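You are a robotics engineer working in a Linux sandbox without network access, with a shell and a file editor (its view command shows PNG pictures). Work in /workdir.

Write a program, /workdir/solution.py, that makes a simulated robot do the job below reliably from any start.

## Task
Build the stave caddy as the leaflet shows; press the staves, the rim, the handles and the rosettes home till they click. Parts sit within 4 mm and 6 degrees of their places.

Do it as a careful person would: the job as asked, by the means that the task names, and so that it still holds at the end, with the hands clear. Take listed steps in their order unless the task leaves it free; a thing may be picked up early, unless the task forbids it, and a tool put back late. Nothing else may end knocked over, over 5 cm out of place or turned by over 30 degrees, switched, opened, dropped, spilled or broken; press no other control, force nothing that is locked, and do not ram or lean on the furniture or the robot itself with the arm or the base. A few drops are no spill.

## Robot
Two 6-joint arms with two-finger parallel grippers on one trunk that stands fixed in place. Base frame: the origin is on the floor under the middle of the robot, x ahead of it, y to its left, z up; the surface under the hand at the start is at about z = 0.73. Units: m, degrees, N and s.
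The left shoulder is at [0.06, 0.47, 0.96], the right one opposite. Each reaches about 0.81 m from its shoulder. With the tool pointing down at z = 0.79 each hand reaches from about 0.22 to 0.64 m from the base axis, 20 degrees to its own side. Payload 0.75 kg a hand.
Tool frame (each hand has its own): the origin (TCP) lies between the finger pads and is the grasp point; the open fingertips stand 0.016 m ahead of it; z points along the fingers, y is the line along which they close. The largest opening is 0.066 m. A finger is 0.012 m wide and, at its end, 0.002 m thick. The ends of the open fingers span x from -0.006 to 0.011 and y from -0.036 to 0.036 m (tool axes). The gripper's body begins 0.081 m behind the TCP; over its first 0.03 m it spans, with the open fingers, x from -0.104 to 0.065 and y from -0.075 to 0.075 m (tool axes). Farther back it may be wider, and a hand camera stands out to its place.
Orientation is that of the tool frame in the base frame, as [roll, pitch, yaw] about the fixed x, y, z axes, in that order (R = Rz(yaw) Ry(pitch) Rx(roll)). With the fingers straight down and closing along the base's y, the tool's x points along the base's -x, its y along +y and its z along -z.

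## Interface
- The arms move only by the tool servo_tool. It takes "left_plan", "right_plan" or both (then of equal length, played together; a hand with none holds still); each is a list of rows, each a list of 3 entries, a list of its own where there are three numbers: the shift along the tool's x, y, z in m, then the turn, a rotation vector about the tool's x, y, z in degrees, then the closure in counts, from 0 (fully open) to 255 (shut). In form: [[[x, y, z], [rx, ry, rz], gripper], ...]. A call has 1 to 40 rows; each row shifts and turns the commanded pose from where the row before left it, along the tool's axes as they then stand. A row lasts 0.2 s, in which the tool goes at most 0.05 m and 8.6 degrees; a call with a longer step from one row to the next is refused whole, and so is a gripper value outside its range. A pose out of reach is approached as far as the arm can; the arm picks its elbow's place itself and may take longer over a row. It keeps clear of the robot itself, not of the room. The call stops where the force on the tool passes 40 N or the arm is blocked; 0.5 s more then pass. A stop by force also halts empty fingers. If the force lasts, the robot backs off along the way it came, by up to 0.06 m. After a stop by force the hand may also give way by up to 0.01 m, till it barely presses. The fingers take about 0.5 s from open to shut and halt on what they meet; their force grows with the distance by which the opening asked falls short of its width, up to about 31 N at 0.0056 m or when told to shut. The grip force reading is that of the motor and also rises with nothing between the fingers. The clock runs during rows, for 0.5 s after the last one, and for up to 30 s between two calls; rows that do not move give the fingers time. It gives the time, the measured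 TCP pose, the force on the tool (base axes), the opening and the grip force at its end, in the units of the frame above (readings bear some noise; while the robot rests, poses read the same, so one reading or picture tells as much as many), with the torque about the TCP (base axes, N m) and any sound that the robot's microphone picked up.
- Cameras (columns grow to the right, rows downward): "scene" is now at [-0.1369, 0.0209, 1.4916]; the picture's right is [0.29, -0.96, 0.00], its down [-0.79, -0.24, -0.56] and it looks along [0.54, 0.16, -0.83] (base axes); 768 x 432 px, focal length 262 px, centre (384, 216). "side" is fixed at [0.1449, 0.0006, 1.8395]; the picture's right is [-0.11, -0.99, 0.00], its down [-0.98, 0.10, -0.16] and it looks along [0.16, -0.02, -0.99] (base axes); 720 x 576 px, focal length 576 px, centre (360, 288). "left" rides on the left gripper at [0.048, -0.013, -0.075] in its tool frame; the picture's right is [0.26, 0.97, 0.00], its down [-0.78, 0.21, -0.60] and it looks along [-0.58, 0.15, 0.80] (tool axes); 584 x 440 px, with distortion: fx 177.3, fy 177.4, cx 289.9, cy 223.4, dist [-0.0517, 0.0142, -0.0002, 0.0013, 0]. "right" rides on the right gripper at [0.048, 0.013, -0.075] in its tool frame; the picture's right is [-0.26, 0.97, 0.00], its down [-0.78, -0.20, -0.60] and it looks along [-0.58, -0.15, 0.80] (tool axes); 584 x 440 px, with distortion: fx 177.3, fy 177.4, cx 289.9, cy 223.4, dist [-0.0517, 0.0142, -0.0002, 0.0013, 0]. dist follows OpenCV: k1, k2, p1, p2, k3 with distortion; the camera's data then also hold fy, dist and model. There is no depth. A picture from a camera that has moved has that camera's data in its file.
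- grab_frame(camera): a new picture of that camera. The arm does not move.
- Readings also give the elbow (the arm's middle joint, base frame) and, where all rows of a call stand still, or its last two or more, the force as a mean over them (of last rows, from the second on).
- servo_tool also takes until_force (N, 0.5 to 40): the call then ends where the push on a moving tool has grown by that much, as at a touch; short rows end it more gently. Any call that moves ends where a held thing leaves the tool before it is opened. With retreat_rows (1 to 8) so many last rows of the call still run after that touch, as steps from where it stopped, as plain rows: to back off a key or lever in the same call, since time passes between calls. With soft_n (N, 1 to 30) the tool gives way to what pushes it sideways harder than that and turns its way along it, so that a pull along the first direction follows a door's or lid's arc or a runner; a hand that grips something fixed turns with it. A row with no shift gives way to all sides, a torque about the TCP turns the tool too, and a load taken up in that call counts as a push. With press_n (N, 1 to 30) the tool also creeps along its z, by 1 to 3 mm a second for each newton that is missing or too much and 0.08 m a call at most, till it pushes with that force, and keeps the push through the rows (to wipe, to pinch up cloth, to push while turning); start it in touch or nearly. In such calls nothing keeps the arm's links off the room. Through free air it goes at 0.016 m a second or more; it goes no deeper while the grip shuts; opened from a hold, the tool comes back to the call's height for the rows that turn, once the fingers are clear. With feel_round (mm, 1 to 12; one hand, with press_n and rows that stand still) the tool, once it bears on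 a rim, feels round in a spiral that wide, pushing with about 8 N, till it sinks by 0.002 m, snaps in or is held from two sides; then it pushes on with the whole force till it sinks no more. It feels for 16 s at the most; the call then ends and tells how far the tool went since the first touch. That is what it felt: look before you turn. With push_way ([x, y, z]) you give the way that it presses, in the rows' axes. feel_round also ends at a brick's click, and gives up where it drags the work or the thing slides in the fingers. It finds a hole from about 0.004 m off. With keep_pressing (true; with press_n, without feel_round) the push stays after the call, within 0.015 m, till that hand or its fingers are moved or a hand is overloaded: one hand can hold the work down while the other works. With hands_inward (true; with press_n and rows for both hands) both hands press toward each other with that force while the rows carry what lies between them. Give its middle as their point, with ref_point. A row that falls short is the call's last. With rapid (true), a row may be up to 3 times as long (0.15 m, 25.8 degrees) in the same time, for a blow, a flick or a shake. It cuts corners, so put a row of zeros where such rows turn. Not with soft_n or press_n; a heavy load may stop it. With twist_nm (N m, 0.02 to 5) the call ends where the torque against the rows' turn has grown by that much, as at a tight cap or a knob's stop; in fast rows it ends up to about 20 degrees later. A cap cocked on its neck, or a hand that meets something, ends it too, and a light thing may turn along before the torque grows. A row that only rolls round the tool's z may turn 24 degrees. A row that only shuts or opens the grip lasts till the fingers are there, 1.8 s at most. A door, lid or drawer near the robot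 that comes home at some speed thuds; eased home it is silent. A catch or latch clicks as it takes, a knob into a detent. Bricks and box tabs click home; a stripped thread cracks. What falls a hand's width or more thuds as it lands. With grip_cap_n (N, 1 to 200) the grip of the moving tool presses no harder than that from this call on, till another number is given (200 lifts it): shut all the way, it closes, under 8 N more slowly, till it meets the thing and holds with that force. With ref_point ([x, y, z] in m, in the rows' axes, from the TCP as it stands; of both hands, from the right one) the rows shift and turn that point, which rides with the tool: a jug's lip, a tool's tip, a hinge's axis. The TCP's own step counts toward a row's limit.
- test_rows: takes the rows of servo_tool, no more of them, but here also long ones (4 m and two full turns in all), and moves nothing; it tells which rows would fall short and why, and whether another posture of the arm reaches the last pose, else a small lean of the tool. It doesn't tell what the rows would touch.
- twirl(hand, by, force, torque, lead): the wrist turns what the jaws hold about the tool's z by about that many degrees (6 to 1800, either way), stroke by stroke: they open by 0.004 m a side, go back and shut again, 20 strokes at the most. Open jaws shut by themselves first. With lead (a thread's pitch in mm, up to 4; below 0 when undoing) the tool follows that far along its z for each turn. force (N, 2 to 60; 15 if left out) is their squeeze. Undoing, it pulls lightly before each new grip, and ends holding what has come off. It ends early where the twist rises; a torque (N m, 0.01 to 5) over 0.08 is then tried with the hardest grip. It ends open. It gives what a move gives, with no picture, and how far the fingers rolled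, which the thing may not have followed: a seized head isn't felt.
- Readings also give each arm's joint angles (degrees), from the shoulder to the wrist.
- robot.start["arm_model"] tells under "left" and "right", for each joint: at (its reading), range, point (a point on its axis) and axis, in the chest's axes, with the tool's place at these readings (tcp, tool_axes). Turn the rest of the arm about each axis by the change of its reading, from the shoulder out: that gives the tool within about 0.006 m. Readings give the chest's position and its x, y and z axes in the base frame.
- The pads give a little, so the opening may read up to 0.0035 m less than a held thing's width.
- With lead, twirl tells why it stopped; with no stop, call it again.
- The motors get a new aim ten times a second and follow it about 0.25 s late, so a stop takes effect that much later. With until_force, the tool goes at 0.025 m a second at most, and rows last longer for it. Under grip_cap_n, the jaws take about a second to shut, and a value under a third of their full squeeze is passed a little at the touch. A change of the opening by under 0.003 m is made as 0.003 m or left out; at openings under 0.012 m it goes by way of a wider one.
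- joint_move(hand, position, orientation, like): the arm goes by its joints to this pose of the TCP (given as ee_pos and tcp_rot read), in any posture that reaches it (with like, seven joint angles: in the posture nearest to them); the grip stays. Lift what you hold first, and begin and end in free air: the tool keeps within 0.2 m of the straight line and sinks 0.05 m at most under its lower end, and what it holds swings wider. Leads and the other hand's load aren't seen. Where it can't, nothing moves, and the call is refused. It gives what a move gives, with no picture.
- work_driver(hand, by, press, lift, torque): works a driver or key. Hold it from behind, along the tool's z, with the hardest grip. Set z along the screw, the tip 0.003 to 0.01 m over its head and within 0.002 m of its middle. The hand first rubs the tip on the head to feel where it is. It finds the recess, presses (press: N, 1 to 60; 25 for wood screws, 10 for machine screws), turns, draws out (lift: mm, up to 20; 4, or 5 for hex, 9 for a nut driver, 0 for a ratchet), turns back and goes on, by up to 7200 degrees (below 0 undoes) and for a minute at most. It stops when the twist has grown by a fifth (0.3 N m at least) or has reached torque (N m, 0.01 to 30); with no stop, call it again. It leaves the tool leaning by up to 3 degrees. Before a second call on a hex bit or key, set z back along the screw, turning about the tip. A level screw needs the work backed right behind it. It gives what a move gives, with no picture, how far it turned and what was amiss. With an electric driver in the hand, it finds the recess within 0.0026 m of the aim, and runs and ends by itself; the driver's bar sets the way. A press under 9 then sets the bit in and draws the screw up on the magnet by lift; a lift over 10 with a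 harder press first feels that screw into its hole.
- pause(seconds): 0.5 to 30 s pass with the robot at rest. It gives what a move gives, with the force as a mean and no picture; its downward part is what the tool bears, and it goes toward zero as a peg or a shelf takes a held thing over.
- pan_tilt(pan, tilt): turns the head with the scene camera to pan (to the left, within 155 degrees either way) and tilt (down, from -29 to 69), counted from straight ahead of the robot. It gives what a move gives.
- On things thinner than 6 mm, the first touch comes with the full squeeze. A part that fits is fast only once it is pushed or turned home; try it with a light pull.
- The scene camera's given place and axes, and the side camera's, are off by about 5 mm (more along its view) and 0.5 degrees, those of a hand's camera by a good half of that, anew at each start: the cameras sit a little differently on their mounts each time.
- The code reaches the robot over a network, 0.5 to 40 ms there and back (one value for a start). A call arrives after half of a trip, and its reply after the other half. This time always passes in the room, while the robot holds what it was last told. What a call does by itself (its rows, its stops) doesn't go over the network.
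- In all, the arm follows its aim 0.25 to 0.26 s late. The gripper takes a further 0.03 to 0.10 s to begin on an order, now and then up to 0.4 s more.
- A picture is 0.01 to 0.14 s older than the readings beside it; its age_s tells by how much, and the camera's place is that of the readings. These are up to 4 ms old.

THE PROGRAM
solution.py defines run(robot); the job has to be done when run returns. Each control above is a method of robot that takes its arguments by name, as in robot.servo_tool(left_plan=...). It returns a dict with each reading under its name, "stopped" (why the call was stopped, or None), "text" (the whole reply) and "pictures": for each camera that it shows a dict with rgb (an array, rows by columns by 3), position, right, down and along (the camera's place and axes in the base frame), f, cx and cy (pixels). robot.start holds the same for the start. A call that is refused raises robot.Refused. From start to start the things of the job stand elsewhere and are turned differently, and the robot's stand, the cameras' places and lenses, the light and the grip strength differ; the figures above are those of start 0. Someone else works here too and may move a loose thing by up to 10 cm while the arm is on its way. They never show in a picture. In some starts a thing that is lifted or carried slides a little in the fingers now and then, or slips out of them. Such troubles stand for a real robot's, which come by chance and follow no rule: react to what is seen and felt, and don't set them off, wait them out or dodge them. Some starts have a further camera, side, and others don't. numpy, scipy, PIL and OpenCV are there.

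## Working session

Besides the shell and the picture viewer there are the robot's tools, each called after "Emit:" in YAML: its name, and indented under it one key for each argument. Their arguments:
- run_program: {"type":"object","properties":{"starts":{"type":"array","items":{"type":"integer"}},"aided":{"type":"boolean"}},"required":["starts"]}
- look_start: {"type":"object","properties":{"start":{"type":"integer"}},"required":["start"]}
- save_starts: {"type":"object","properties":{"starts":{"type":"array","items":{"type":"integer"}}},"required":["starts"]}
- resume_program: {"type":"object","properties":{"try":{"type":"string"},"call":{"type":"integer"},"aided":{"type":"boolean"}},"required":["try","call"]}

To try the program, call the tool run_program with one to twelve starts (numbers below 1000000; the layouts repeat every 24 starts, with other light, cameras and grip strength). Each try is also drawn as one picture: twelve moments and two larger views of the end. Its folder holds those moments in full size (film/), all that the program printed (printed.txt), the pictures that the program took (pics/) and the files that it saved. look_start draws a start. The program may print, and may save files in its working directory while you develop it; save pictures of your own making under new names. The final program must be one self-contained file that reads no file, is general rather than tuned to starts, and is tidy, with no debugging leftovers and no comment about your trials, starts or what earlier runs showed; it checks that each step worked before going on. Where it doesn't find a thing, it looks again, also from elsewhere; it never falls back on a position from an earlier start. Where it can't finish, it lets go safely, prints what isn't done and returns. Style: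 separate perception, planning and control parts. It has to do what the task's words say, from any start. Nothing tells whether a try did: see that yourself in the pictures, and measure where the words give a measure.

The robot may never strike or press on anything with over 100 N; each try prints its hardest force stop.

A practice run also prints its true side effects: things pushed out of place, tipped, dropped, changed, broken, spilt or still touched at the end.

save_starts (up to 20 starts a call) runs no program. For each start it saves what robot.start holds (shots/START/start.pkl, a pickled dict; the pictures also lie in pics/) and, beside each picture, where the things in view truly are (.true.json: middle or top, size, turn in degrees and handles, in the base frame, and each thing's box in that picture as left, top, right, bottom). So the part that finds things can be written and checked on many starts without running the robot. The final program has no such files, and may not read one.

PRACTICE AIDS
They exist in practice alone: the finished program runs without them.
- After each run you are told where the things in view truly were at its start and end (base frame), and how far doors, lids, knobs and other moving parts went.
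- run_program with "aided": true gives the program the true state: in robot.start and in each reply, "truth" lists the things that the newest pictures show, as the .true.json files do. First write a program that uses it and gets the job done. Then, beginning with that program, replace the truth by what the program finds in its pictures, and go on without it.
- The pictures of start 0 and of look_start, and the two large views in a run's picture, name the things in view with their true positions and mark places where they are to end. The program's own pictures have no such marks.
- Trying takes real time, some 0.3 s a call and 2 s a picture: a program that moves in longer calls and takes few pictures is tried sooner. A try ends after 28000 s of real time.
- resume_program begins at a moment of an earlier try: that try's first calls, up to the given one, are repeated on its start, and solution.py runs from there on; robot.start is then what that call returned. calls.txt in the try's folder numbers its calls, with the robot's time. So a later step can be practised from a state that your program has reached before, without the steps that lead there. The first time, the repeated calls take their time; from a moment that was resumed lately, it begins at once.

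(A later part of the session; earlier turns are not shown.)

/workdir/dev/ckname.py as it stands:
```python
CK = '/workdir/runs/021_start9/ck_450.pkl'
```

View /workdir/v/a.png

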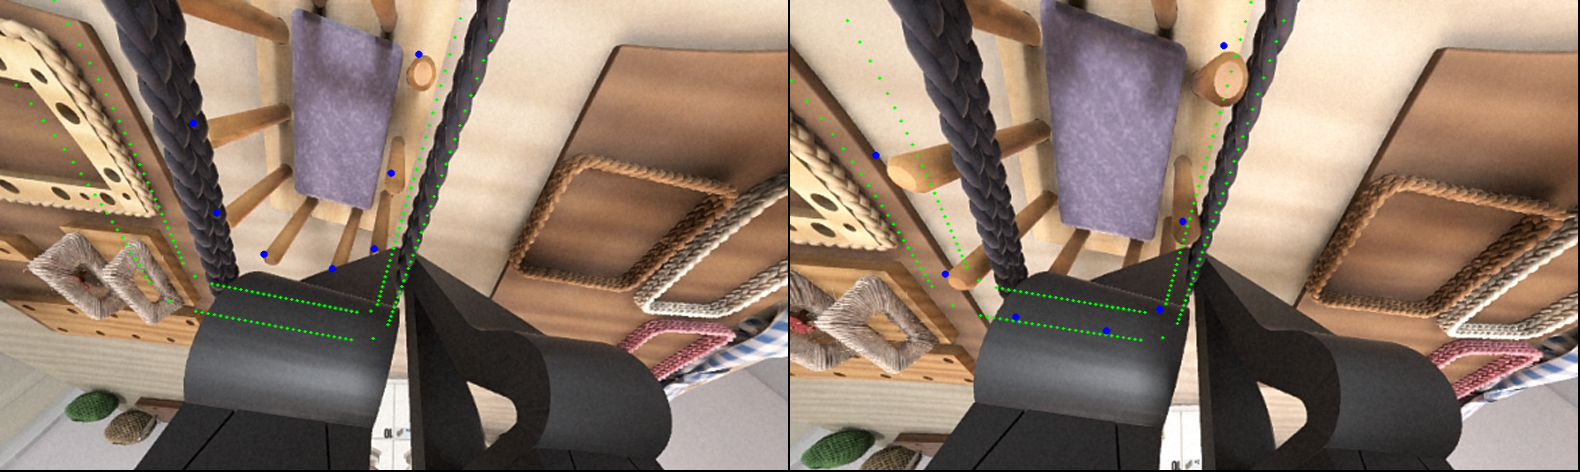

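```bash
cd /workdir/dev; wc -l src/* ; cat build.sh res.sh; cat e9.py; cat e8.py; cat devlog.py
```

```text
  120 src/00_head.py
   43 src/05_kit.py
   80 src/10_robot.py
  171 src/20_view.py
  105 src/30_holes.py
   39 src/35_calib.py
  196 src/40_edges.py
   23 src/41_table.py
   92 src/42_staves.py
   66 src/43_pad.py
   77 src/44_bands.py
   21 src/48_caddy.py
  202 src/50_control.py
  187 src/60_plan.py
  197 src/70_job.py
  326 src/80_steps.py
 1945 total
#!/bin/bash
# usage: build.sh [extra files...]  -> dev/lib.py (library) and solution.py (library + extras)
cd /workdir/dev
cat src/*.py > lib.py
cat lib.py "$@" > ../solution.py
#!/bin/bash
# usage: res.sh RUN CALL script -> builds a solution that resumes from that checkpoint
cd /workdir/dev; echo "CK = '/workdir/runs/$1/ck_$2.pkl'" > ckname.py; ls /workdir/runs/$1/ck_$2.pkl >/dev/null && ./build.sh devlog.py ckname.py $3 && python -c "import lib"

@guarded
def run(robot):
    job = restore(robot, CK)
    job.slip_on_bands(); checkpoint(job, "bands")

@guarded
def run(robot):
    job = Job(robot); job.get_ready(); checkpoint(job, "ready")
    for a in (job.left, job.right): log(a.chain.offsets, a.chain.mount_error)
    job.centre_base(); checkpoint(job, "centred")
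    job.lay_pad(); checkpoint(job, "pad")
    job.set_staves()
    job.right.closure = 0
    job.seek_caddy(job.right); job.park(job.right); checkpoint(job, "staves")

# ---------------- development harness (not part of the final program) ----------------
import pickle, time, os, traceback
np.set_printoptions(suppress=True, linewidth=200, precision=2)
LOG = open("log.txt", "w")
REC = dict(calls=[], views=[], notes=[])
def log(*a):
    print("[%d]" % Spy.n, *a, file=LOG); LOG.flush()
class Spy:
    n = 0
    truth = {}
    def __init__(self, robot):
        self.r = robot; self.start = robot.start; self.Refused = robot.Refused
        Spy.truth = robot.start.get("truth"); Spy.last_truth = Spy.truth
    def __getattr__(self, name):
        def call(**kw):
            r = getattr(self.r, name)(**kw); Spy.n += 1
            if r.get("truth") and name == "grab_frame": Spy.last_truth = r["truth"]
            REC["calls"].append((Spy.n, name, {k: v for k, v in kw.items() if not k.endswith("_plan")}, {k: v for k, v in r.items() if k not in ("pictures",)}))
            extra = [l for l in r.get("text", "").split("\n") if l and not l.startswith(("left_", "right_", "time_s", "chest", "head pan", "right joints", "left joints"))]
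            if name != "grab_frame" and extra: log("   >>", " | ".join(extra)[:300])
            return r
        return call
_look, _send = Arm.look, Arm.send
def look(self, *a, **k):
    v = _look(self, *a, **k); v.n = Spy.n; v.truth = Spy.last_truth
    REC["views"].append(dict(n=Spy.n, hand=self.name, joints=v.joints, width=v.width, camera=v.camera, offsets=self.chain.offsets.copy(), mount=self.chain.mount_error.copy(), truth=Spy.last_truth))
    return v
def send(self, aims, *a, **k):
    try: _send(self, aims, *a, **k)
    finally: REC["notes"].append(("send", Spy.n, self.name, np.array(aims), self.aim.copy(), self.joints.copy(), self.goal.copy(), self.trail.copy(), self.trails.copy(), None, self.force.copy(), self.width))
Arm.look, Arm.send = look, send
def save_rec(): pickle.dump(REC, open("rec.pkl", "wb"))
def things(name, truth=None): return [t for t in (truth or Spy.last_truth or []) if name in t["name"]]

def checkpoint(job, tag):
    log("checkpoint", tag)
    if tag != "ready": job = copy.copy(job); job.table_views = []; job.records = []; job.outlines = {}
    class P(pickle.Pickler):
        def persistent_id(self, o): return "robot" if isinstance(o, Spy) else None
        def reducer_override(self, o):
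            if isinstance(o, View): return (View.__new__, (View,), {k: ({} if k == "cache" else v.astype(np.uint8) if k in ("rgb", "free") else v) for k, v in o.__dict__.items()})
            return NotImplemented
    import sys, types
    m = sys.modules.setdefault(__name__, types.ModuleType(__name__)); m.__dict__.update({k: v for k, v in globals().items() if isinstance(v, type)})
    with open("ck_%d.pkl" % Spy.n, "wb") as f: P(f).dump(job)
def restore(robot, path):
    class U(pickle.Unpickler):
        def persistent_load(self, i): return robot
        def find_class(self, m, n): return globals()[n] if n in globals() and isinstance(globals()[n], type) and not m.startswith(("numpy", "scipy")) else super().find_class(m, n)
    Spy.n = int(path.split("_")[-1][:-4])
    job = U(open(path, "rb")).load()
    for _, v in getattr(job, "table_views", []): v.rgb, v.free = v.rgb.astype(np.float32), v.free.astype(np.float32)
    fresh = Job(robot)
    for o, f in ((job, fresh), (job.left, fresh.left), (job.right, fresh.right)):
        for k, v in f.__dict__.items(): o.__dict__.setdefault(k, v)
    return job

def state(a, tag=""):
    T = a.tool; r = a.reply
    log(tag, "p", T[:3, 3] * 1000, "err", (T - a.target)[:3, 3] * 1000, "F", a.force, "w", round(a.width * 1000, 1), "side", a.side_push[:2])
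def observe(arm, c, d=0.2, z=0.83):
    out = bearing(c - arm.chain.shoulder)
    for lean in range(70, 0, -3):
        T = pose(np.array([c[0], c[1], z]) - d * heading(out), hand_down(out, lean))
        if arm.chain.margin(T) > 0: break
    log("observer lean", lean)
    arm.move(shifted(T, [0, 0, 0.05]), T)
def guarded(f):
    def run(robot):
        robot = Spy(robot)
        try: f(robot)
        except Exception:
            log(traceback.format_exc()); print(traceback.format_exc()[-120:])
        finally: save_rec()
    return run
def note(*w): log(*[round(float(x), 3) if isinstance(x, (float, np.floating)) else np.array(x) if isinstance(x, list) else x for x in w])
```

```bash
cd /workdir/dev; cat src/00_head.py src/05_kit.py src/10_robot.py src/20_view.py
```

```text
"""Builds the stave caddy: pad, ten staves, four bands, rim, two handles and two rosettes.

Sections: geometry, kit and robot data, perception, control, planning, the job.
Lengths are in metres, angles in degrees, poses are 4 x 4 matrices in the base frame.
"""
import copy
import functools
import itertools

import cv2
import numpy as np
from scipy import ndimage
from scipy.optimize import least_squares
from scipy.spatial.transform import Rotation

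MM = 0.001
UP = np.array([0.0, 0.0, 1.0])


def note(*words):
    pass


class Trouble(Exception):
    """A step has not worked out."""


# ======================================================================================
# Geometry
# ======================================================================================

def spin(axis, angle):
    """Rotation matrix about the x (0), y (1) or z (2) axis."""
    c, s = np.cos(np.radians(angle)), np.sin(np.radians(angle))
    i, j = (axis + 1) % 3, (axis + 2) % 3
    m = np.eye(3)
    m[i, i], m[i, j], m[j, i], m[j, j] = c, -s, s, c
    return m


def from_rotvec(vector):
    return cv2.Rodrigues(np.radians(np.asarray(vector, float)))[0]


def to_rotvec(matrix):
    return Rotation.from_matrix(matrix).as_rotvec(degrees=True)


def turn_onto(a, b):
    """The shortest rotation that takes one direction to another."""
    axis = np.cross(a, b)
    return from_rotvec(unit(axis) * np.degrees(np.arctan2(np.linalg.norm(axis), np.dot(a, b))))


def pose(position=(0, 0, 0), rotation=np.eye(3)):
    m = np.eye(4)
    m[:3, :3], m[:3, 3] = rotation, position
    return m


def flat_pose(x, y, z, yaw):
    return pose((x, y, z), spin(2, yaw))


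def inverse(m):
    return pose(-m[:3, :3].T @ m[:3, 3], m[:3, :3].T)


def apply(m, points):
    return np.asarray(points, float) @ m[:3, :3].T + m[:3, 3]


def shifted(m, shift):
    return pose(m[:3, 3] + shift, m[:3, :3])


def nudged(m, change):
    """The pose shifted (mm) along and turned about its own axes."""
    return m @ pose(np.asarray(change[:3]) * MM, from_rotvec(change[3:]))


def blend(a, b, share):
    turn = from_rotvec(share * to_rotvec(a[:3, :3].T @ b[:3, :3]))
    return pose(a[:3, 3] + share * (b[:3, 3] - a[:3, 3]), a[:3, :3] @ turn)


def gap(a, b):
    """Distance and angle between two poses."""
    return np.linalg.norm(a[:3, 3] - b[:3, 3]), np.linalg.norm(to_rotvec(a[:3, :3].T @ b[:3, :3]))


def unit(v):
    v = np.asarray(v, float)
    return v / np.maximum(np.linalg.norm(v, axis=-1, keepdims=True), 1e-12)


def bearing(v):
    return np.degrees(np.arctan2(v[1], v[0]))


def heading(angle):
    return spin(2, angle)[:, 0]


def yaw_of(m):
    return bearing(m[:3, 0])


def tilt_of(m):
    return np.degrees(np.arccos(np.clip(m[2, 2], -1, 1)))


def wrap(angle, period=360.0):
    return (angle + period / 2) % period - period / 2


def hand_down(yaw, lean=0.0, lean_to=None):
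    """Tool rotation with the camera facing along yaw and the fingers leaning towards lean_to."""
    across = heading((yaw if lean_to is None else lean_to) - 90)
    return from_rotvec(lean * across) @ spin(2, yaw) @ np.diag([-1.0, 1.0, -1.0])


# ======================================================================================
# The kit, as the leaflet shows it
# ======================================================================================

def rectangle(x, y, z=0.0):
    return np.array([(x, y, z), (-x, y, z), (-x, -y, z), (x, -y, z)], float) * MM


def cuboid(x, y, low, high, middle=(0, 0)):
    return np.vstack([rectangle(x, y, low), rectangle(x, y, high)]) + np.array([*middle, 0]) * MM


def frame(x, y, inner_x, inner_y, height):
    """The corners of a frame's four bars."""
    return [bar for side in (-1, 1) for bar in (cuboid(x, (y - inner_y) / 2, 0, height, (0, side * (y + inner_y) / 2)),
                                                cuboid((x - inner_x) / 2, y, 0, height, (side * (x + inner_x) / 2, 0)))]


TABLE, TRAY = 0.730, 0.738
BASE_HALF, BASE_TOP = (68 * MM, 52 * MM), 0.748
STAVE_HOLES = np.vstack([rectangle(36, 38), rectangle(54, 18), rectangle(0, 38)[::2]])
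HOLE_RADIUS, HOLE_DEPTH = 4.65 * MM, 12 * MM
PAD_HALF, PAD_THICKNESS, PAD_ROUNDING = (46 * MM, 29 * MM), 14 * MM, 2.5 * MM
PAD_BODY = cuboid(46, 29, 0, 13)
STAVE_LENGTH, STAVE_RADIUS, STAVE_END_RADIUS, STAVE_TAPER = 96 * MM, 4.5 * MM, 3 * MM, 3 * MM
STAVE_TOP = BASE_TOP - HOLE_DEPTH + STAVE_LENGTH
STAVE_BODY = cuboid(7, 7, -2, 96)
# The bands from the lowest up, each with its look: the logarithms of red / green, blue / green and green.
BANDS = {"black": (0.1, 0.0, 4.2), "cream": (0.06, -0.08, 5.4), "pink": (0.37, 0.0, 5.05), "brown": (0.31, -0.35, 4.95)}
BAND_HALF, BAND_CORNER, BAND_WALL, BAND_HEIGHT = (64 * MM, 48 * MM), 12 * MM, 7 * MM, 18 * MM
BAND_BODY = frame(68, 52, 60, 44, 18)
HANDLE_HOLES = rectangle(54, 34)
ROSETTE_HOLES = rectangle(18, 38)[1::2]
RIM_HOLES = np.vstack([STAVE_HOLES, HANDLE_HOLES, ROSETTE_HOLES])
RIM_THICKNESS = 12 * MM
ROSETTE_RADIUS, ROSETTE_FACE = 15 * MM, 18 * MM

# The right tray's fixed racks, in the frame of the stave rack.
RACK_PLACES = np.array([(x, y, 0) for x in (-22.5, 22.5) for y in (100, 50, 0, -50, -100)]) * MM
HANDLE_RACK, ROSETTE_RACK = flat_pose(-0.103, 0.082, 0, 0), flat_pose(-0.114, -0.0675, 0, 0)
RACK_HEIGHT = 20 * MM

# ======================================================================================
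# Kinematics
# ======================================================================================

UPPER_ARM, FOREARM, HAND = np.array([0.06, 0.0, 0.3]), 0.3, 0.1995
FLANGE = np.array([[0.0, 0.0, 1.0], [0.0, 1.0, 0.0], [-1.0, 0.0, 0.0]])
JOINT_LOW = np.array([-150.0, -60.0, 30.0, -80.0, 8.0, -168.0])
JOINT_HIGH = np.array([150.0, 67.0, 160.0, 80.0, 120.0, 168.0])


class Chain:
    """One arm's links, with the offsets of its joints and the mount of its camera."""

    def __init__(self, name):
        self.side = 1.0 if name == "right" else -1.0
        self.shoulder = np.array([0.06, -0.47 * self.side, 0.96])
        place = np.array([0.0483, 0.0128 * self.side, -0.0742])
        along = unit([-0.5768, -0.1528 * self.side, 0.8025])
        right = unit(np.cross(UP, along)) * -1.0
        self.nominal_mount = pose(place, np.column_stack([right, np.cross(along, right), along]))
        self.offsets = np.zeros(6)
        self.mount_error = np.zeros(6)

    def mount(self, error=None):
        """The camera's pose in the tool frame."""
        error = self.mount_error if error is None else error
        nominal = self.nominal_mount
        return pose(nominal[:3, 3] + error[:3] * MM, nominal[:3, :3] @ from_rotvec(error[3:]))

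    def links(self, q):
        """Tool pose, and a point and the direction of each joint's axis."""
        s = self.side
        waist = spin(2, s * q[0])
        elbow = self.shoulder + waist @ spin(1, q[1]) @ UPPER_ARM
        fore = waist @ spin(1, q[1] + q[2] - 90)
        wrist = elbow + FOREARM * fore[:, 0]
        rolled = fore @ spin(0, s * q[3])
        hand = rolled @ spin(1, q[4]) @ spin(0, s * q[5])
        points = np.array([self.shoulder, self.shoulder, elbow, elbow, wrist, wrist])
        axes = np.array([s * UP, waist[:, 1], waist[:, 1], s * fore[:, 0], rolled[:, 1], s * hand[:, 0]])
        return pose(wrist + HAND * hand[:, 0], hand @ FLANGE), points, axes

    def forward(self, q):
        return self.links(q)[0]

    def levers(self, q, point):
        """Speed of a point that rides with the tool, per radian of each joint (6 x 3)."""
        _, points, axes = self.links(q)
        return np.cross(axes, point - points)

    def solve(self, tool):
        """Joint angles for a tool pose, elbow up; a pose beyond the reach is drawn in towards the shoulder."""
        s = self.side
        w = tool[:3, 3] - HAND * tool[:3, 2] - self.shoulder
        upper = np.linalg.norm(UPPER_ARM)
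        crank = np.degrees(np.arctan2(UPPER_ARM[0], UPPER_ARM[2]))
        span = np.clip(np.linalg.norm(w), 0.05, upper + FOREARM - 3 * MM)
        lift = np.degrees(np.arccos((upper ** 2 + span ** 2 - FOREARM ** 2) / (2 * upper * span)))
        bend = np.degrees(np.arccos((span ** 2 - upper ** 2 - FOREARM ** 2) / (2 * upper * FOREARM)))
        q1 = np.degrees(np.arctan2(np.hypot(w[0], w[1]), w[2])) - lift - crank
        q2 = bend + crank
        m = (spin(2, bearing(w)) @ spin(1, q1 + q2 - 90)).T @ tool[:3, :3] @ FLANGE.T
        wrist = np.degrees([s * np.arctan2(m[1, 0], -m[2, 0]), np.arccos(np.clip(m[0, 0], -1, 1)),
                            s * np.arctan2(m[0, 1], m[0, 2])])
        return np.array([s * bearing(w), q1, q2, *wrist])

    def true_pose(self, q):
        """Where the tool truly is when the motors read q."""
        return self.forward(q + self.offsets)

    def joints_for(self, tool):
        """What the motors read when the tool truly is at this pose."""
        return self.solve(tool) - self.offsets

    def margin(self, tool):
        """Degrees between a pose and the nearest end of a joint's useful range."""
        q = self.joints_for(tool)
        return min((q - JOINT_LOW).min(), (JOINT_HIGH - q).min())


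# ======================================================================================
# Perception: pictures
# ======================================================================================

class View:
    """A picture with its lens and the pose of its camera."""

    def __init__(self, picture, camera=None, joints=None, width=None):
        self.rgb = np.asarray(picture["rgb"], np.float32)
        self.focal = np.array([picture["f"], picture.get("fy", picture["f"])], float)
        self.centre = np.array([picture["cx"], picture["cy"]], float)
        self.dist = np.array(picture.get("dist", np.zeros(5)), float)
        if camera is None:
            axes = np.column_stack([picture["right"], picture["down"], picture["along"]])
            camera = pose(picture["position"], Rotation.from_matrix(axes).as_matrix())
        self.camera, self.joints, self.width = camera, joints, width
        self.free = np.ones(self.rgb.shape[:2], np.float32)
        self.cache = {}

    @property
    def eye(self):
        return self.camera[:3, 3]

    def project(self, points, camera=None):
        camera = self.camera if camera is None else camera
        p = (np.asarray(points) - camera[:3, 3]) @ camera[:3, :3]
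        depth = np.maximum(p[..., 2], 1e-4)
        x, y = p[..., 0] / depth, p[..., 1] / depth
        k1, k2, p1, p2, _ = self.dist
        r2 = np.minimum(x * x + y * y, 6.0)
        k = 1 + k1 * r2 + k2 * r2 * r2
        u = x * k + 2 * p1 * x * y + p2 * (r2 + 2 * x * x)
        v = y * k + p1 * (r2 + 2 * y * y) + 2 * p2 * x * y
        return np.stack([u, v], -1) * self.focal + self.centre

    def rays(self, pixels):
        matrix = np.array([[self.focal[0], 0, self.centre[0]], [0, self.focal[1], self.centre[1]], [0, 0, 1]])
        pixels = np.asarray(pixels, float)
        flat = cv2.undistortPoints(pixels.reshape(-1, 1, 2), matrix, self.dist)[:, 0]
        rays = unit(np.column_stack([flat, np.ones(len(flat))])) @ self.camera[:3, :3].T
        return rays.reshape(pixels.shape[:-1] + (3,))

    def on_level(self, pixels, z):
        """The points at height z that these pixels show."""
        rays = self.rays(pixels)
        return self.eye + rays * ((z - self.eye[2]) / np.minimum(rays[..., 2], -1e-3))[..., None]

    def read(self, pixels, image=None):
        """Values of the picture, or of another layer of it, between the pixels; zero outside."""
        pixels = np.asarray(pixels)
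        count = pixels.size // 2
        flat = np.zeros((-(-count // 1024) * 1024, 2), np.float32)
        flat[:count] = np.clip(pixels.reshape(-1, 2), -1e4, 1e4)
        image = self.rgb if image is None else image
        values = cv2.remap(image, flat.reshape(-1, 1024, 2), None, cv2.INTER_LINEAR)
        return values.reshape((-1,) + image.shape[2:])[:count].reshape(pixels.shape[:-1] + image.shape[2:])

    def shows(self, points):
        """Which points lie in the picture and clear of the fingers."""
        return self.read(self.project(points), self.free) > 0.99

    def hide(self, corners, camera=None):
        """Marks what a convex body with these corners hides."""
        pixels = np.clip(np.round(self.project(corners, camera)), -1e4, 1e4).astype(np.int32)
        cv2.fillConvexPoly(self.free, cv2.convexHull(pixels), 0)

    def behind(self, bodies):
        """A copy of the view in which these convex bodies hide what lies behind them."""
        view = copy.copy(self)
        view.free = self.free.copy()
        for corners in bodies:
            view.hide(corners)
        return view


def gauss_newton(residuals, start, rounds=6, step=1e-3):
    """Least squares for small, well-scaled problems."""
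    x = np.array(start, float)
    for _ in range(rounds):
        r = residuals(x)
        jacobian = np.column_stack([(residuals(x + step * e) - r) / step for e in np.eye(len(x))])
        change = np.linalg.lstsq(jacobian, -r, rcond=None)[0]
        x += change
        if np.abs(change).max() < 2e-3:
            break
    return x


def soften(errors, scale):
    """Errors in units of scale, with the large ones made to count little."""
    e = errors / scale
    return np.sign(e) * 2 * np.sqrt(np.log1p(e * e / 4))


# ======================================================================================
# Perception: the hand's own fingers
# ======================================================================================

# Outline edges of the finger on the tool's +y side, from its inner face (mm), the side on
# which the background lies, and the number of points to check on each.
FINGER_EDGES = [((9.36, 5.30, 9.38), (16.54, 20.48, -26.12), 1, 12),
                ((2.68, 0.08, 16.89), (-2.10, 0.08, 16.43), -1, 5),
                ((-5.12, 0.93, 7.83), (-23.49, 6.00, -43.57), -1, 14)]
FINGER_HULLS = [[(7.5, 0, 18), (7.5, 3, 18), (-6, 0, 18), (-6, 3, 18), (18, 23, -28), (18, 4, -28),
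                 (-30, 6, -58), (-30, 30, -58)],
                [(19, 4, -28), (19, 24, -28), (25, 6, -37), (25, 28, -37), (27, 6, -48), (27, 30, -48),
                 (-30, 6, -58), (-30, 45, -58), (25, 6, -68), (25, 45, -68)]]
MOUNT_SPREAD = np.array([3.0, 3.0, 3.0, 0.3, 0.3, 0.3])


def finger_outline(view, mount, shifts=np.zeros(3)):
    """Pixels on the outline of both fingers, and the normals that point to the background."""
    pixels, normals = [], []
    for side in (-1, 1):
        for a, b, outward, count in FINGER_EDGES:
            points = (np.linspace(a, b, count) * MM + [0, view.width / 2, 0]) * [1, side, 1]
            u = view.project(points - shifts[..., None, :], mount)
            t = unit(np.gradient(u, axis=-2))
            pixels.append(u)
            normals.append(t[..., ::-1] * [1, -1] * outward * side)
    return np.concatenate(pixels, -2), np.concatenate(normals, -2)


def mask_fingers(view, mount):
    """Marks what the fingers and the gripper's body hide."""
    for side, hull in itertools.product((-1, 1), FINGER_HULLS):
        view.hide((np.array(hull) * MM + [0, view.width / 2, 0]) * [1, side, 1], mount)
    view.free[345:] = 0
    view.free = cv2.erode(view.free, np.ones((3, 3), np.uint8))


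def sight_fingers(chain, views):
    """The mount error that the open fingers show, and their measured outline."""
    view = views[0]
    light = np.mean([v.rgb.max(2) for v in views], axis=0)
    shifts = np.array(list(itertools.product(range(-11, 12), repeat=3)), float)
    u, n = finger_outline(view, chain.nominal_mount, shifts * MM)
    outside = np.minimum(view.read(u + 1.5 * n, light), view.read(u + 5 * n, light))
    scores = np.clip(outside - view.read(u - 1.5 * n, light), -60, 90).sum(1)
    fits = []
    for _ in range(4):
        best = shifts[scores.argmax()]
        scores[np.linalg.norm(shifts - best, axis=1) < 4] = -np.inf
        error = np.r_[best, 0, 0, 0]
        for reach in (2.5, 1.5, 1.0):
            outline = trace_fingers(view, chain.mount(error), light, reach)
            error = gauss_newton(lambda e: np.r_[finger_errors(chain, outline, e), e / MOUNT_SPREAD], error, 3)
        close = np.abs(finger_errors(chain, outline, error)) < 1.5
        fits.append((outline[2][close].sum(), error, outline))
    return max(fits, key=lambda f: f[0])[1:]


def trace_fingers(view, mount, light, reach):
    """The dark-to-light edges next to the expected outline, and a weight for each."""
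    u, n = finger_outline(view, mount)
    steps = np.arange(-reach - 2, reach + 2.01, 0.25)
    profiles = view.read(u[:, None] + n[:, None] * steps[:, None], light)
    first = (profiles[:, 12:-4] - profiles[:, 4:-12]).argmax(1)
    windows = np.array([p[k:k + 17] for p, k in zip(profiles, first)])
    low, high = windows[:, :2].mean(1), windows[:, -2:].mean(1)
    share = np.clip((high[:, None] - windows) / np.maximum(high - low, 1)[:, None], 0, 1)
    edge = u + n * (steps[first] + 0.25 * (share.sum(1) - 0.5))[:, None]
    return view, edge, np.clip((high - low - 25) / 40, 0, 1)


def finger_errors(chain, outline, mount_error):
    view, edge, weight = outline
    u, n = finger_outline(view, chain.mount(mount_error))
    return soften(((edge - u) * n).sum(1), 0.25) * weight
```

```bash
cd /workdir/dev; cat src/30_holes.py src/35_calib.py src/40_edges.py src/41_table.py
```

```text
# ======================================================================================
# Perception: drilled plates and the arms' calibration
# ======================================================================================

def dark_spots(view):
    """Column, row and area of each dark, oval spot on a light ground."""
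    if "spots" in view.cache:
        return view.cache["spots"]
    grey = view.rgb.mean(2)
    ground = cv2.morphologyEx(grey, cv2.MORPH_CLOSE, cv2.getStructuringElement(cv2.MORPH_ELLIPSE, (25, 25)))
    ratio = view.cache["ratio"] = grey / np.maximum(ground, 1)
    _, labels, boxes, _ = cv2.connectedComponentsWithStats(((ratio < 0.65) & (ground > 60)).astype(np.uint8))
    spots = []
    for label, (x, y, w, h, area) in enumerate(boxes):
        if not 5 < area < 500 or min(x, y, grey.shape[1] - x - w, grey.shape[0] - y - h) < 3:
            continue
        window = np.s_[y - 2:y + h + 2, x - 2:x + w + 2]
        near = cv2.dilate((labels[window] == label).astype(np.uint8), np.ones((3, 3)))
        m = cv2.moments(np.clip((0.85 - ratio[window]) / 0.4, 0, 1) * near)
        oval = 4 * np.pi * np.sqrt(max(m["mu20"] * m["mu02"] - m["mu11"] ** 2, 1e-9)) / m["m00"]
        if m["m00"] > 0.75 * oval and view.free[window][near > 0].min() > 0:
            spots.append((x - 2 + m["m10"] / m["m00"], y - 2 + m["m01"] / m["m00"], m["m00"]))
    view.cache["spots"] = np.array(spots).reshape(-1, 3)
    return view.cache["spots"]


def spots_on_level(view, z):
    """The dark spots as pixels, as points at height z, and their diameters there."""
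    spots = dark_spots(view)
    if len(spots) == 0:
        return np.zeros((0, 2)), np.zeros((0, 3)), np.zeros(0)
    points, across, down = (view.on_level(spots[:, :2] + d, z) for d in ((0, 0), (1, 0), (0, 1)))
    sizes = np.sqrt(4 / np.pi * spots[:, 2] * np.abs(np.cross(across - points, down - points)[:, 2]))
    near = np.linalg.norm(points - view.eye, axis=1) < 0.6
    return spots[near, :2], points[near], sizes[near]


class Sighting:
    """Holes of a plate in one picture, and the plate's pose that follows from them."""

    def __init__(self, view, holes, pixels, plate):
        self.view, self.holes, self.pixels = view, holes, pixels
        self.plate = nudged(plate, gauss_newton(lambda d: self.errors(nudged(plate, d)).ravel(), np.zeros(6)))
        self.from_camera = inverse(view.camera) @ self.plate
        self.miss = np.sqrt(np.mean(self.errors(self.plate) ** 2))

    def errors(self, plate, camera=None):
        return self.view.project(apply(plate, self.holes), camera) - self.pixels


def pattern_guesses(points, pattern, slack):
    """Placements of a flat pattern on points, the best first: which of its holes lie on which point."""
    p, m = points[:, 0] + 1j * points[:, 1], pattern[:, 0] + 1j * pattern[:, 1]
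    i, j = np.nonzero(~np.eye(len(p), dtype=bool))
    guesses = []
    for a, b in itertools.combinations(range(len(m)), 2):
        scale = (p[j] - p[i]) / (m[b] - m[a])
        fits = np.abs(np.abs(scale) - 1) < slack
        if abs(m[b] - m[a]) < 0.07 or not fits.any():
            continue
        placed = p[i[fits], None] + scale[fits, None] * (m - m[a])
        distances = np.abs(placed[..., None] - p)
        scores = np.clip(1 - (distances.min(2) / 0.012) ** 2, 0, 1).sum(1)
        for k in np.argsort(-scores)[:3]:
            origin = placed[k, 0] - scale[fits][k] * m[0]
            guesses.append((scores[k], origin, np.degrees(np.angle(scale[fits][k])), distances[k]))
    guesses.sort(key=lambda g: -g[0])
    return [g[1:] for g in guesses if g[0] > 4.5]


def sight_plates(view, z, least=8):
    """The plates at about height z that show their stave holes, by kind: "base" and "rim"."""
    pixels, points, diameters = spots_on_level(view, z)
    fitting = (diameters > 6.5 * MM) & (diameters < 14 * MM)
    pixels, points = pixels[fitting], points[fitting]
    plates = {}
    if len(points) < least:
        return plates
    for origin, yaw, distances in pattern_guesses(points, STAVE_HOLES, 0.25)[:60]:
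        plate, limit = flat_pose(origin.real, origin.imag, z, yaw), 0.009
        if any(np.linalg.norm((s.plate - plate)[:2, 3]) < 0.07 for s in plates.values()):
            continue
        for _ in range(3):
            found = distances.min(1) < limit
            if found.sum() < 5:
                break
            sighting = Sighting(view, STAVE_HOLES[found], pixels[distances.argmin(1)[found]], plate)
            plate, limit = sighting.plate, 1.5
            distances = np.linalg.norm(view.project(apply(plate, STAVE_HOLES))[:, None] - pixels, axis=2)
        else:
            if found.sum() >= least and sighting.miss < 0.35 and tilt_of(plate) < 15:
                small_holes = apply(plate, RIM_HOLES[10:])
                dark = view.read(view.project(small_holes), view.cache["ratio"])[view.shows(small_holes)] < 0.75
                plates.setdefault("rim" if dark.sum() > 0.6 * len(dark) else "base", sighting)
    return plates


def levelled(plate, z):
    return flat_pose(plate[0, 3], plate[1, 3], z, yaw_of(plate))


def turned_like(plate, other):
    """A plate looks the same after half a turn: of its two poses, the one nearer to the other."""
    return plate if abs(wrap(yaw_of(plate) - yaw_of(other))) < 90 else plate @ flat_pose(0, 0, 0, 180)


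OFFSET_SPREAD = np.array([1.0, 1.0, 1.5, 4.0, 4.0, 4.0])


def calibrate(records, outlines):
    """Sets the joint offsets and camera mounts that make the sighted plates lie flat and keep still.

    A record holds a chain, a plate's name, its height and a sighting; outlines are those of each
    chain's fingers. A plate that was moved between two sightings only loses that one tie.
    Returns by how much each sighting misses its height.
    """
    chains = list(outlines)
    heights = np.array([z for _, _, z, _ in records])
    names = [name for _, name, _, _ in records]
    ties = [(i, names.index(name, i + 1)) for i, name in enumerate(names) if name in names[i + 1:]]

    def plates(x):
        own = dict(zip(chains, x.reshape(-1, 12)))
        mounts = {chain: chain.mount(own[chain][6:]) for chain in chains}
        return np.array([chain.forward(s.view.joints + own[chain][:6]) @ mounts[chain] @ s.from_camera
                         for chain, _, _, s in records])

    def residuals(x, slack):
        p = plates(x)
        parts = [soften(p[:, 2, 3] - heights, 0.5 * MM * slack), soften(p[:, :2, 2].ravel(), 0.004 * slack)]
        for i, j in ties:
            turn = wrap(yaw_of(p[i]) - yaw_of(p[j]), 180)
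            parts.append(soften(np.r_[(p[i, :2, 3] - p[j, :2, 3]) / MM, 2 * turn], 0.5 * slack))
        for chain, own in zip(chains, x.reshape(-1, 12)):
            parts += [own[:6] / OFFSET_SPREAD, own[6:] / MOUNT_SPREAD, finger_errors(chain, outlines[chain], own[6:])]
        return np.concatenate(parts)

    x = np.concatenate([np.r_[chain.offsets, chain.mount_error] for chain in chains])
    for slack in (12, 4, 1):
        x = gauss_newton(lambda x: residuals(x, slack), x, rounds=3)
    for chain, own in zip(chains, x.reshape(-1, 12)):
        chain.offsets, chain.mount_error = own[:6], own[6:]
    return plates(x)


# ======================================================================================
# Perception: outlines
# ======================================================================================

def edge_strength(view, points, tangents):
    """How clearly an edge runs through each point along its tangent (-1 to 1), and whether it shows."""
    if "edges" not in view.cache:
        fine = cv2.resize(np.log(view.rgb + 25), None, fx=2, fy=2, interpolation=cv2.INTER_CUBIC)
        fine = cv2.GaussianBlur(fine, (0, 0), 0.9)
        gx, gy = cv2.Sobel(fine, cv2.CV_32F, 1, 0) / 4, cv2.Sobel(fine, cv2.CV_32F, 0, 1) / 4
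        view.cache["edges"] = np.dstack([(gx * gx).mean(2), (gx * gy).mean(2), (gy * gy).mean(2)])
    pixels = view.project(points)
    tx, ty = np.moveaxis(unit(view.project(points + tangents * MM) - pixels), -1, 0)
    xx, xy, yy = np.moveaxis(view.read(2 * pixels + 0.5, view.cache["edges"]), -1, 0)
    along = np.sqrt(np.maximum(xx * tx * tx + 2 * xy * tx * ty + yy * ty * ty, 0))
    across = np.sqrt(np.maximum(xx + yy - along * along, 0))
    shown = view.read(pixels, view.free) > 0.99
    return shown * (across - along) / (across + 0.06), shown


def cord_edges(view, centres, tangents, radius, flat=None):
    """Edge strengths on both sides of a round cord, or of one drawn out by the vector flat."""
    side = unit(np.cross(tangents, centres - view.eye))
    offset = radius * side
    if flat is not None:
        offset = offset + np.sign((side * flat).sum(-1, keepdims=True)) * flat
    return edge_strength(view, np.stack([centres + offset, centres - offset]), tangents)


def rod_score(views, feet, tops, count=8):
    """How clearly the views show both sides of staves that run from these feet to these tops."""
    shares = np.linspace(0, 1, count)[:, None]
    centres = feet[..., None, :] + shares * (tops - feet)[..., None, :]
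    total, weight = 0.0, 0.0
    for view in views:
        strength, shown = cord_edges(view, centres, unit(tops - feet)[..., None, :], STAVE_RADIUS)
        sides = strength.sum(-1)
        total = total + 0.5 * sides.mean(0) + 0.5 * sides.min(0)
        weight = weight + shown.sum(-1).mean(0)
    return total / np.maximum(weight, 0.7 * count)


def standing_score(views, places, low, high):
    """rod_score for upright staves, between two heights."""
    flat = np.asarray(places)[..., :3] * [1, 1, 0]
    return rod_score(views, flat + low * UP, flat + high * UP)


def climb(score, start, steps, rounds=5):
    """Searches ever finer grids about the best parameters so far; returns them and their score."""
    best, steps = np.array(start, float), np.array(steps, float)
    reach = range(-2, 3) if len(best) <= 3 else range(-1, 2)
    grid = np.array(list(itertools.product(reach, repeat=len(best))))
    for _ in range(rounds):
        trials = best + grid * steps
        scores = score(trials)
        best, steps = trials[scores.argmax()], steps * (0.5 if len(best) <= 3 else 0.7)
    return best, scores.max()


def laid_out(trials, points, shift=True):
    """A model's points (or, without shift, its directions) for each trial of x, y and yaw."""
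    turned = (points[:, 0] + 1j * points[:, 1]) * np.exp(1j * np.radians(trials[:, 2:3]))
    if shift:
        turned = turned + trials[:, :1] + 1j * trials[:, 1:2]
    return np.stack([turned.real, turned.imag, np.broadcast_to(points[:, 2], turned.shape)], -1)


def trial_of(place):
    return np.array([place[0, 3], place[1, 3], yaw_of(place)])


class Chart:
    """A grid on a level plane, for looking at the table from straight above."""

    def __init__(self, middle, half, z, cell):
        self.cell = cell
        steps = np.arange(-round(half / cell), round(half / cell) + 1) * cell
        self.points = np.stack(np.broadcast_arrays(middle[0] + steps[None, :], middle[1] + steps[:, None], z), -1)

    def of(self, view, layer=None):
        return view.read(view.project(self.points), layer)

    def stencil(self, paint, half, yaw):
        """A small chart of a model, turned by yaw; paint gives its value at a model's x and y."""
        steps = np.arange(-round(half / self.cell), round(half / self.cell) + 1) * self.cell
        local = (steps[None, :] + 1j * steps[:, None]) * np.exp(-1j * np.radians(yaw))
        return paint(local.real, local.imag).astype(np.float32)

    def matches(self, layer, paint, half, yaws, count, apart):
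        """The best places (x, y, yaw, score) of a stencil on a layer, no two closer than apart."""
        layer = layer.astype(np.float32)
        maps = np.array([cv2.filter2D(layer, -1, self.stencil(paint, half, yaw), borderType=cv2.BORDER_CONSTANT)
                         for yaw in yaws])
        best, which, found = maps.max(0), maps.argmax(0), []
        for _ in range(count):
            cell = np.unravel_index(best.argmax(), best.shape)
            found.append((*self.points[cell][:2], yaws[which[cell]], best[cell]))
            best[np.linalg.norm(self.points - self.points[cell], axis=2) < apart] = -np.inf
        return found


def box_distance(x, y, half_x, half_y, radius=0.0):
    """Distance beyond the outline of a rectangle with rounded corners; negative inside."""
    dx, dy = np.abs(x) - half_x + radius, np.abs(y) - half_y + radius
    return np.hypot(np.maximum(dx, 0), np.maximum(dy, 0)) + np.minimum(np.maximum(dx, dy), 0) - radius


def trace(view, points, tangents, image, reach):
    """The edges next to an outline: their pixels, normals and weights; NaN weighs what is hidden."""
    pixels = view.project(points)
    normals = unit(view.project(points + tangents * MM) - pixels)[:, ::-1] * [1, -1]
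    steps = np.arange(-reach - 1.25, reach + 1.26, 0.25)
    profiles = view.read(pixels[:, None] + normals[:, None] * steps[:, None], image).reshape(len(points), len(steps), -1)
    slopes, steps = np.sqrt(np.mean((profiles[:, 8:] - profiles[:, :-8]) ** 2, axis=2)), steps[4:-4]
    peaks = (slopes[:, 1:-1] >= slopes[:, :-2]) & (slopes[:, 1:-1] >= slopes[:, 2:])
    ranks = peaks * slopes[:, 1:-1] * np.exp(-(steps[1:-1] / reach) ** 2)
    best, rows = ranks.argmax(1) + 1, np.arange(len(points))
    before, top, after = (slopes[rows, best + k] for k in (-1, 0, 1))
    offsets = steps[best] + 0.125 * np.clip((after - before) / np.maximum(2 * top - before - after, 1e-6), -1, 1)
    weights = (ranks.max(1) > 0) * np.clip((top - 5) / 15, 0, 1)
    shown = view.read(pixels, view.free) > 0.99
    return pixels + normals * offsets[:, None], normals, np.where(shown, weights, np.nan)


def fit_outline(views, outline, spread, start=None, layer=None, reaches=(3.0, 2.0, 1.5)):
    """Fits a model to the edges in some views.

    outline(parameters, eye) gives the model's points and tangents; each parameter is expected
    within its spread of zero. Returns the parameters, and for each view and point how well an
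    edge bears it out (0 to 1; NaN where it is hidden).
    """
    spread = np.array(spread, float)
    x = np.zeros(len(spread)) if start is None else start / spread
    images = [view.rgb if layer is None else layer(view) for view in views]

    def misses(x):
        return np.array([((view.project(outline(x * spread, view.eye)[0]) - edge) * normal).sum(1)
                         for view, (edge, normal, _) in zip(views, traces)])

    for reach in reaches:
        traces = [trace(view, *outline(x * spread, view.eye), image, reach) for view, image in zip(views, images)]
        weights = np.array([t[2] for t in traces])
        x = gauss_newton(lambda x: np.r_[(soften(misses(x), 0.15 * reach) * np.nan_to_num(weights)).ravel(),
                                         soften(x, 1.0)], x, 3)
    return x * spread, weights * (np.abs(misses(x)) < 0.8)


def support(marks):
    """The share of an outline's visible points that edges bear out; little if few are visible."""
    return np.nansum(marks) / max(np.isfinite(marks).sum(), 0.3 * np.size(marks))


def circles(centres, radius, count=10):
    """Points and tangents of level circles."""
    angles = 2 * np.pi * np.arange(count) / count
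    out = np.column_stack([np.cos(angles), np.sin(angles), np.zeros(count)])
    points = np.reshape(centres, (-1, 1, 3)) + radius * out
    return points.reshape(-1, 3), np.tile(np.cross(UP, out), (len(points), 1))


def box_sides(half_x, half_y, inset, count):
    """Points along a rectangle's four sides, short of its corners, and their outward normals."""
    points, normals = [], []
    for angle, (out, along) in zip((0, 90, 180, 270), itertools.cycle([(half_x, half_y), (half_y, half_x)])):
        points += [out * heading(angle) + s * heading(angle + 90) for s in np.linspace(inset - along, along - inset, count)]
        normals += [heading(angle)] * count
    return np.array(points), np.array(normals)


ANY_LEVEL = (10, 10, 10, 10)


def moved(place, change):
    """A level pose shifted along the base's x and y (mm), turned and, with a fourth number, raised."""
    shift = np.array([change[0], change[1], sum(change[3:])]) * MM
    return flat_pose(*place[:3, 3] + shift, yaw_of(place) + change[2])


def fit_load(view, tool, load, outline, reaches=(3, 2, 1.5)):
    """The pose in the tool frame of a part that may have slid or swung in the fingers, and its support.

    outline(pose, eye) gives the part's points and tangents.
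    """
    def moved_outline(change, eye):
        return outline(nudged(tool, change) @ load, eye)

    trials = np.array([(x, 0, z, 0, swing, 0) for x in range(-8, 9, 2) for z in range(-4, 11, 2) for swing in range(-16, 17, 2)])
    points, tangents = np.swapaxes([moved_outline(trial, view.eye) for trial in trials], 0, 1)
    starts = [np.zeros(6), trials[edge_strength(view, points, tangents)[0].mean(1).argmax()]]
    fits = [fit_outline([view], moved_outline, (3, 1, 3, 3, 5, 2), start, reaches=reaches) for start in starts]
    change, marks = max(fits, key=lambda fit: support(fit[1]))
    note("load", change, [support(f[1]) for f in fits])
    return nudged(np.eye(4), change) @ load, support(marks)


# ======================================================================================
# Perception: the table
# ======================================================================================

def mosaic(chart, views):
    """The middle colour of each cell of a chart over the views that show it; black if none does."""
    layers = np.array([np.where(view.shows(chart.points)[..., None], chart.of(view), np.nan) for view in views])
    layers[0][np.isnan(layers).all(0)] = 0
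    return np.nanmedian(layers, 0).astype(np.float32)


def sight_room(views, base):
    """Points of the table about the base, and how far each is from the nearest edge of anything else."""
    chart = Chart((0.42, base[1, 3]), 0.27, TABLE, 2 * MM)
    smooth = cv2.GaussianBlur(np.log(mosaic(chart, views) + 25), (0, 0), 1.0)
    slope = np.hypot(cv2.Sobel(smooth, cv2.CV_32F, 1, 0), cv2.Sobel(smooth, cv2.CV_32F, 0, 1)).max(2) / 8
    local = apply(inverse(base), chart.points)
    edges = (slope > 0.035) & (box_distance(local[..., 0], local[..., 1], *BASE_HALF) > 0.02)
    labels, _ = ndimage.label(edges, np.ones((3, 3)))
    edges &= np.bincount(labels.ravel())[labels] > 120
    return chart.points, ndimage.distance_transform_edt(~edges) * chart.cell
```

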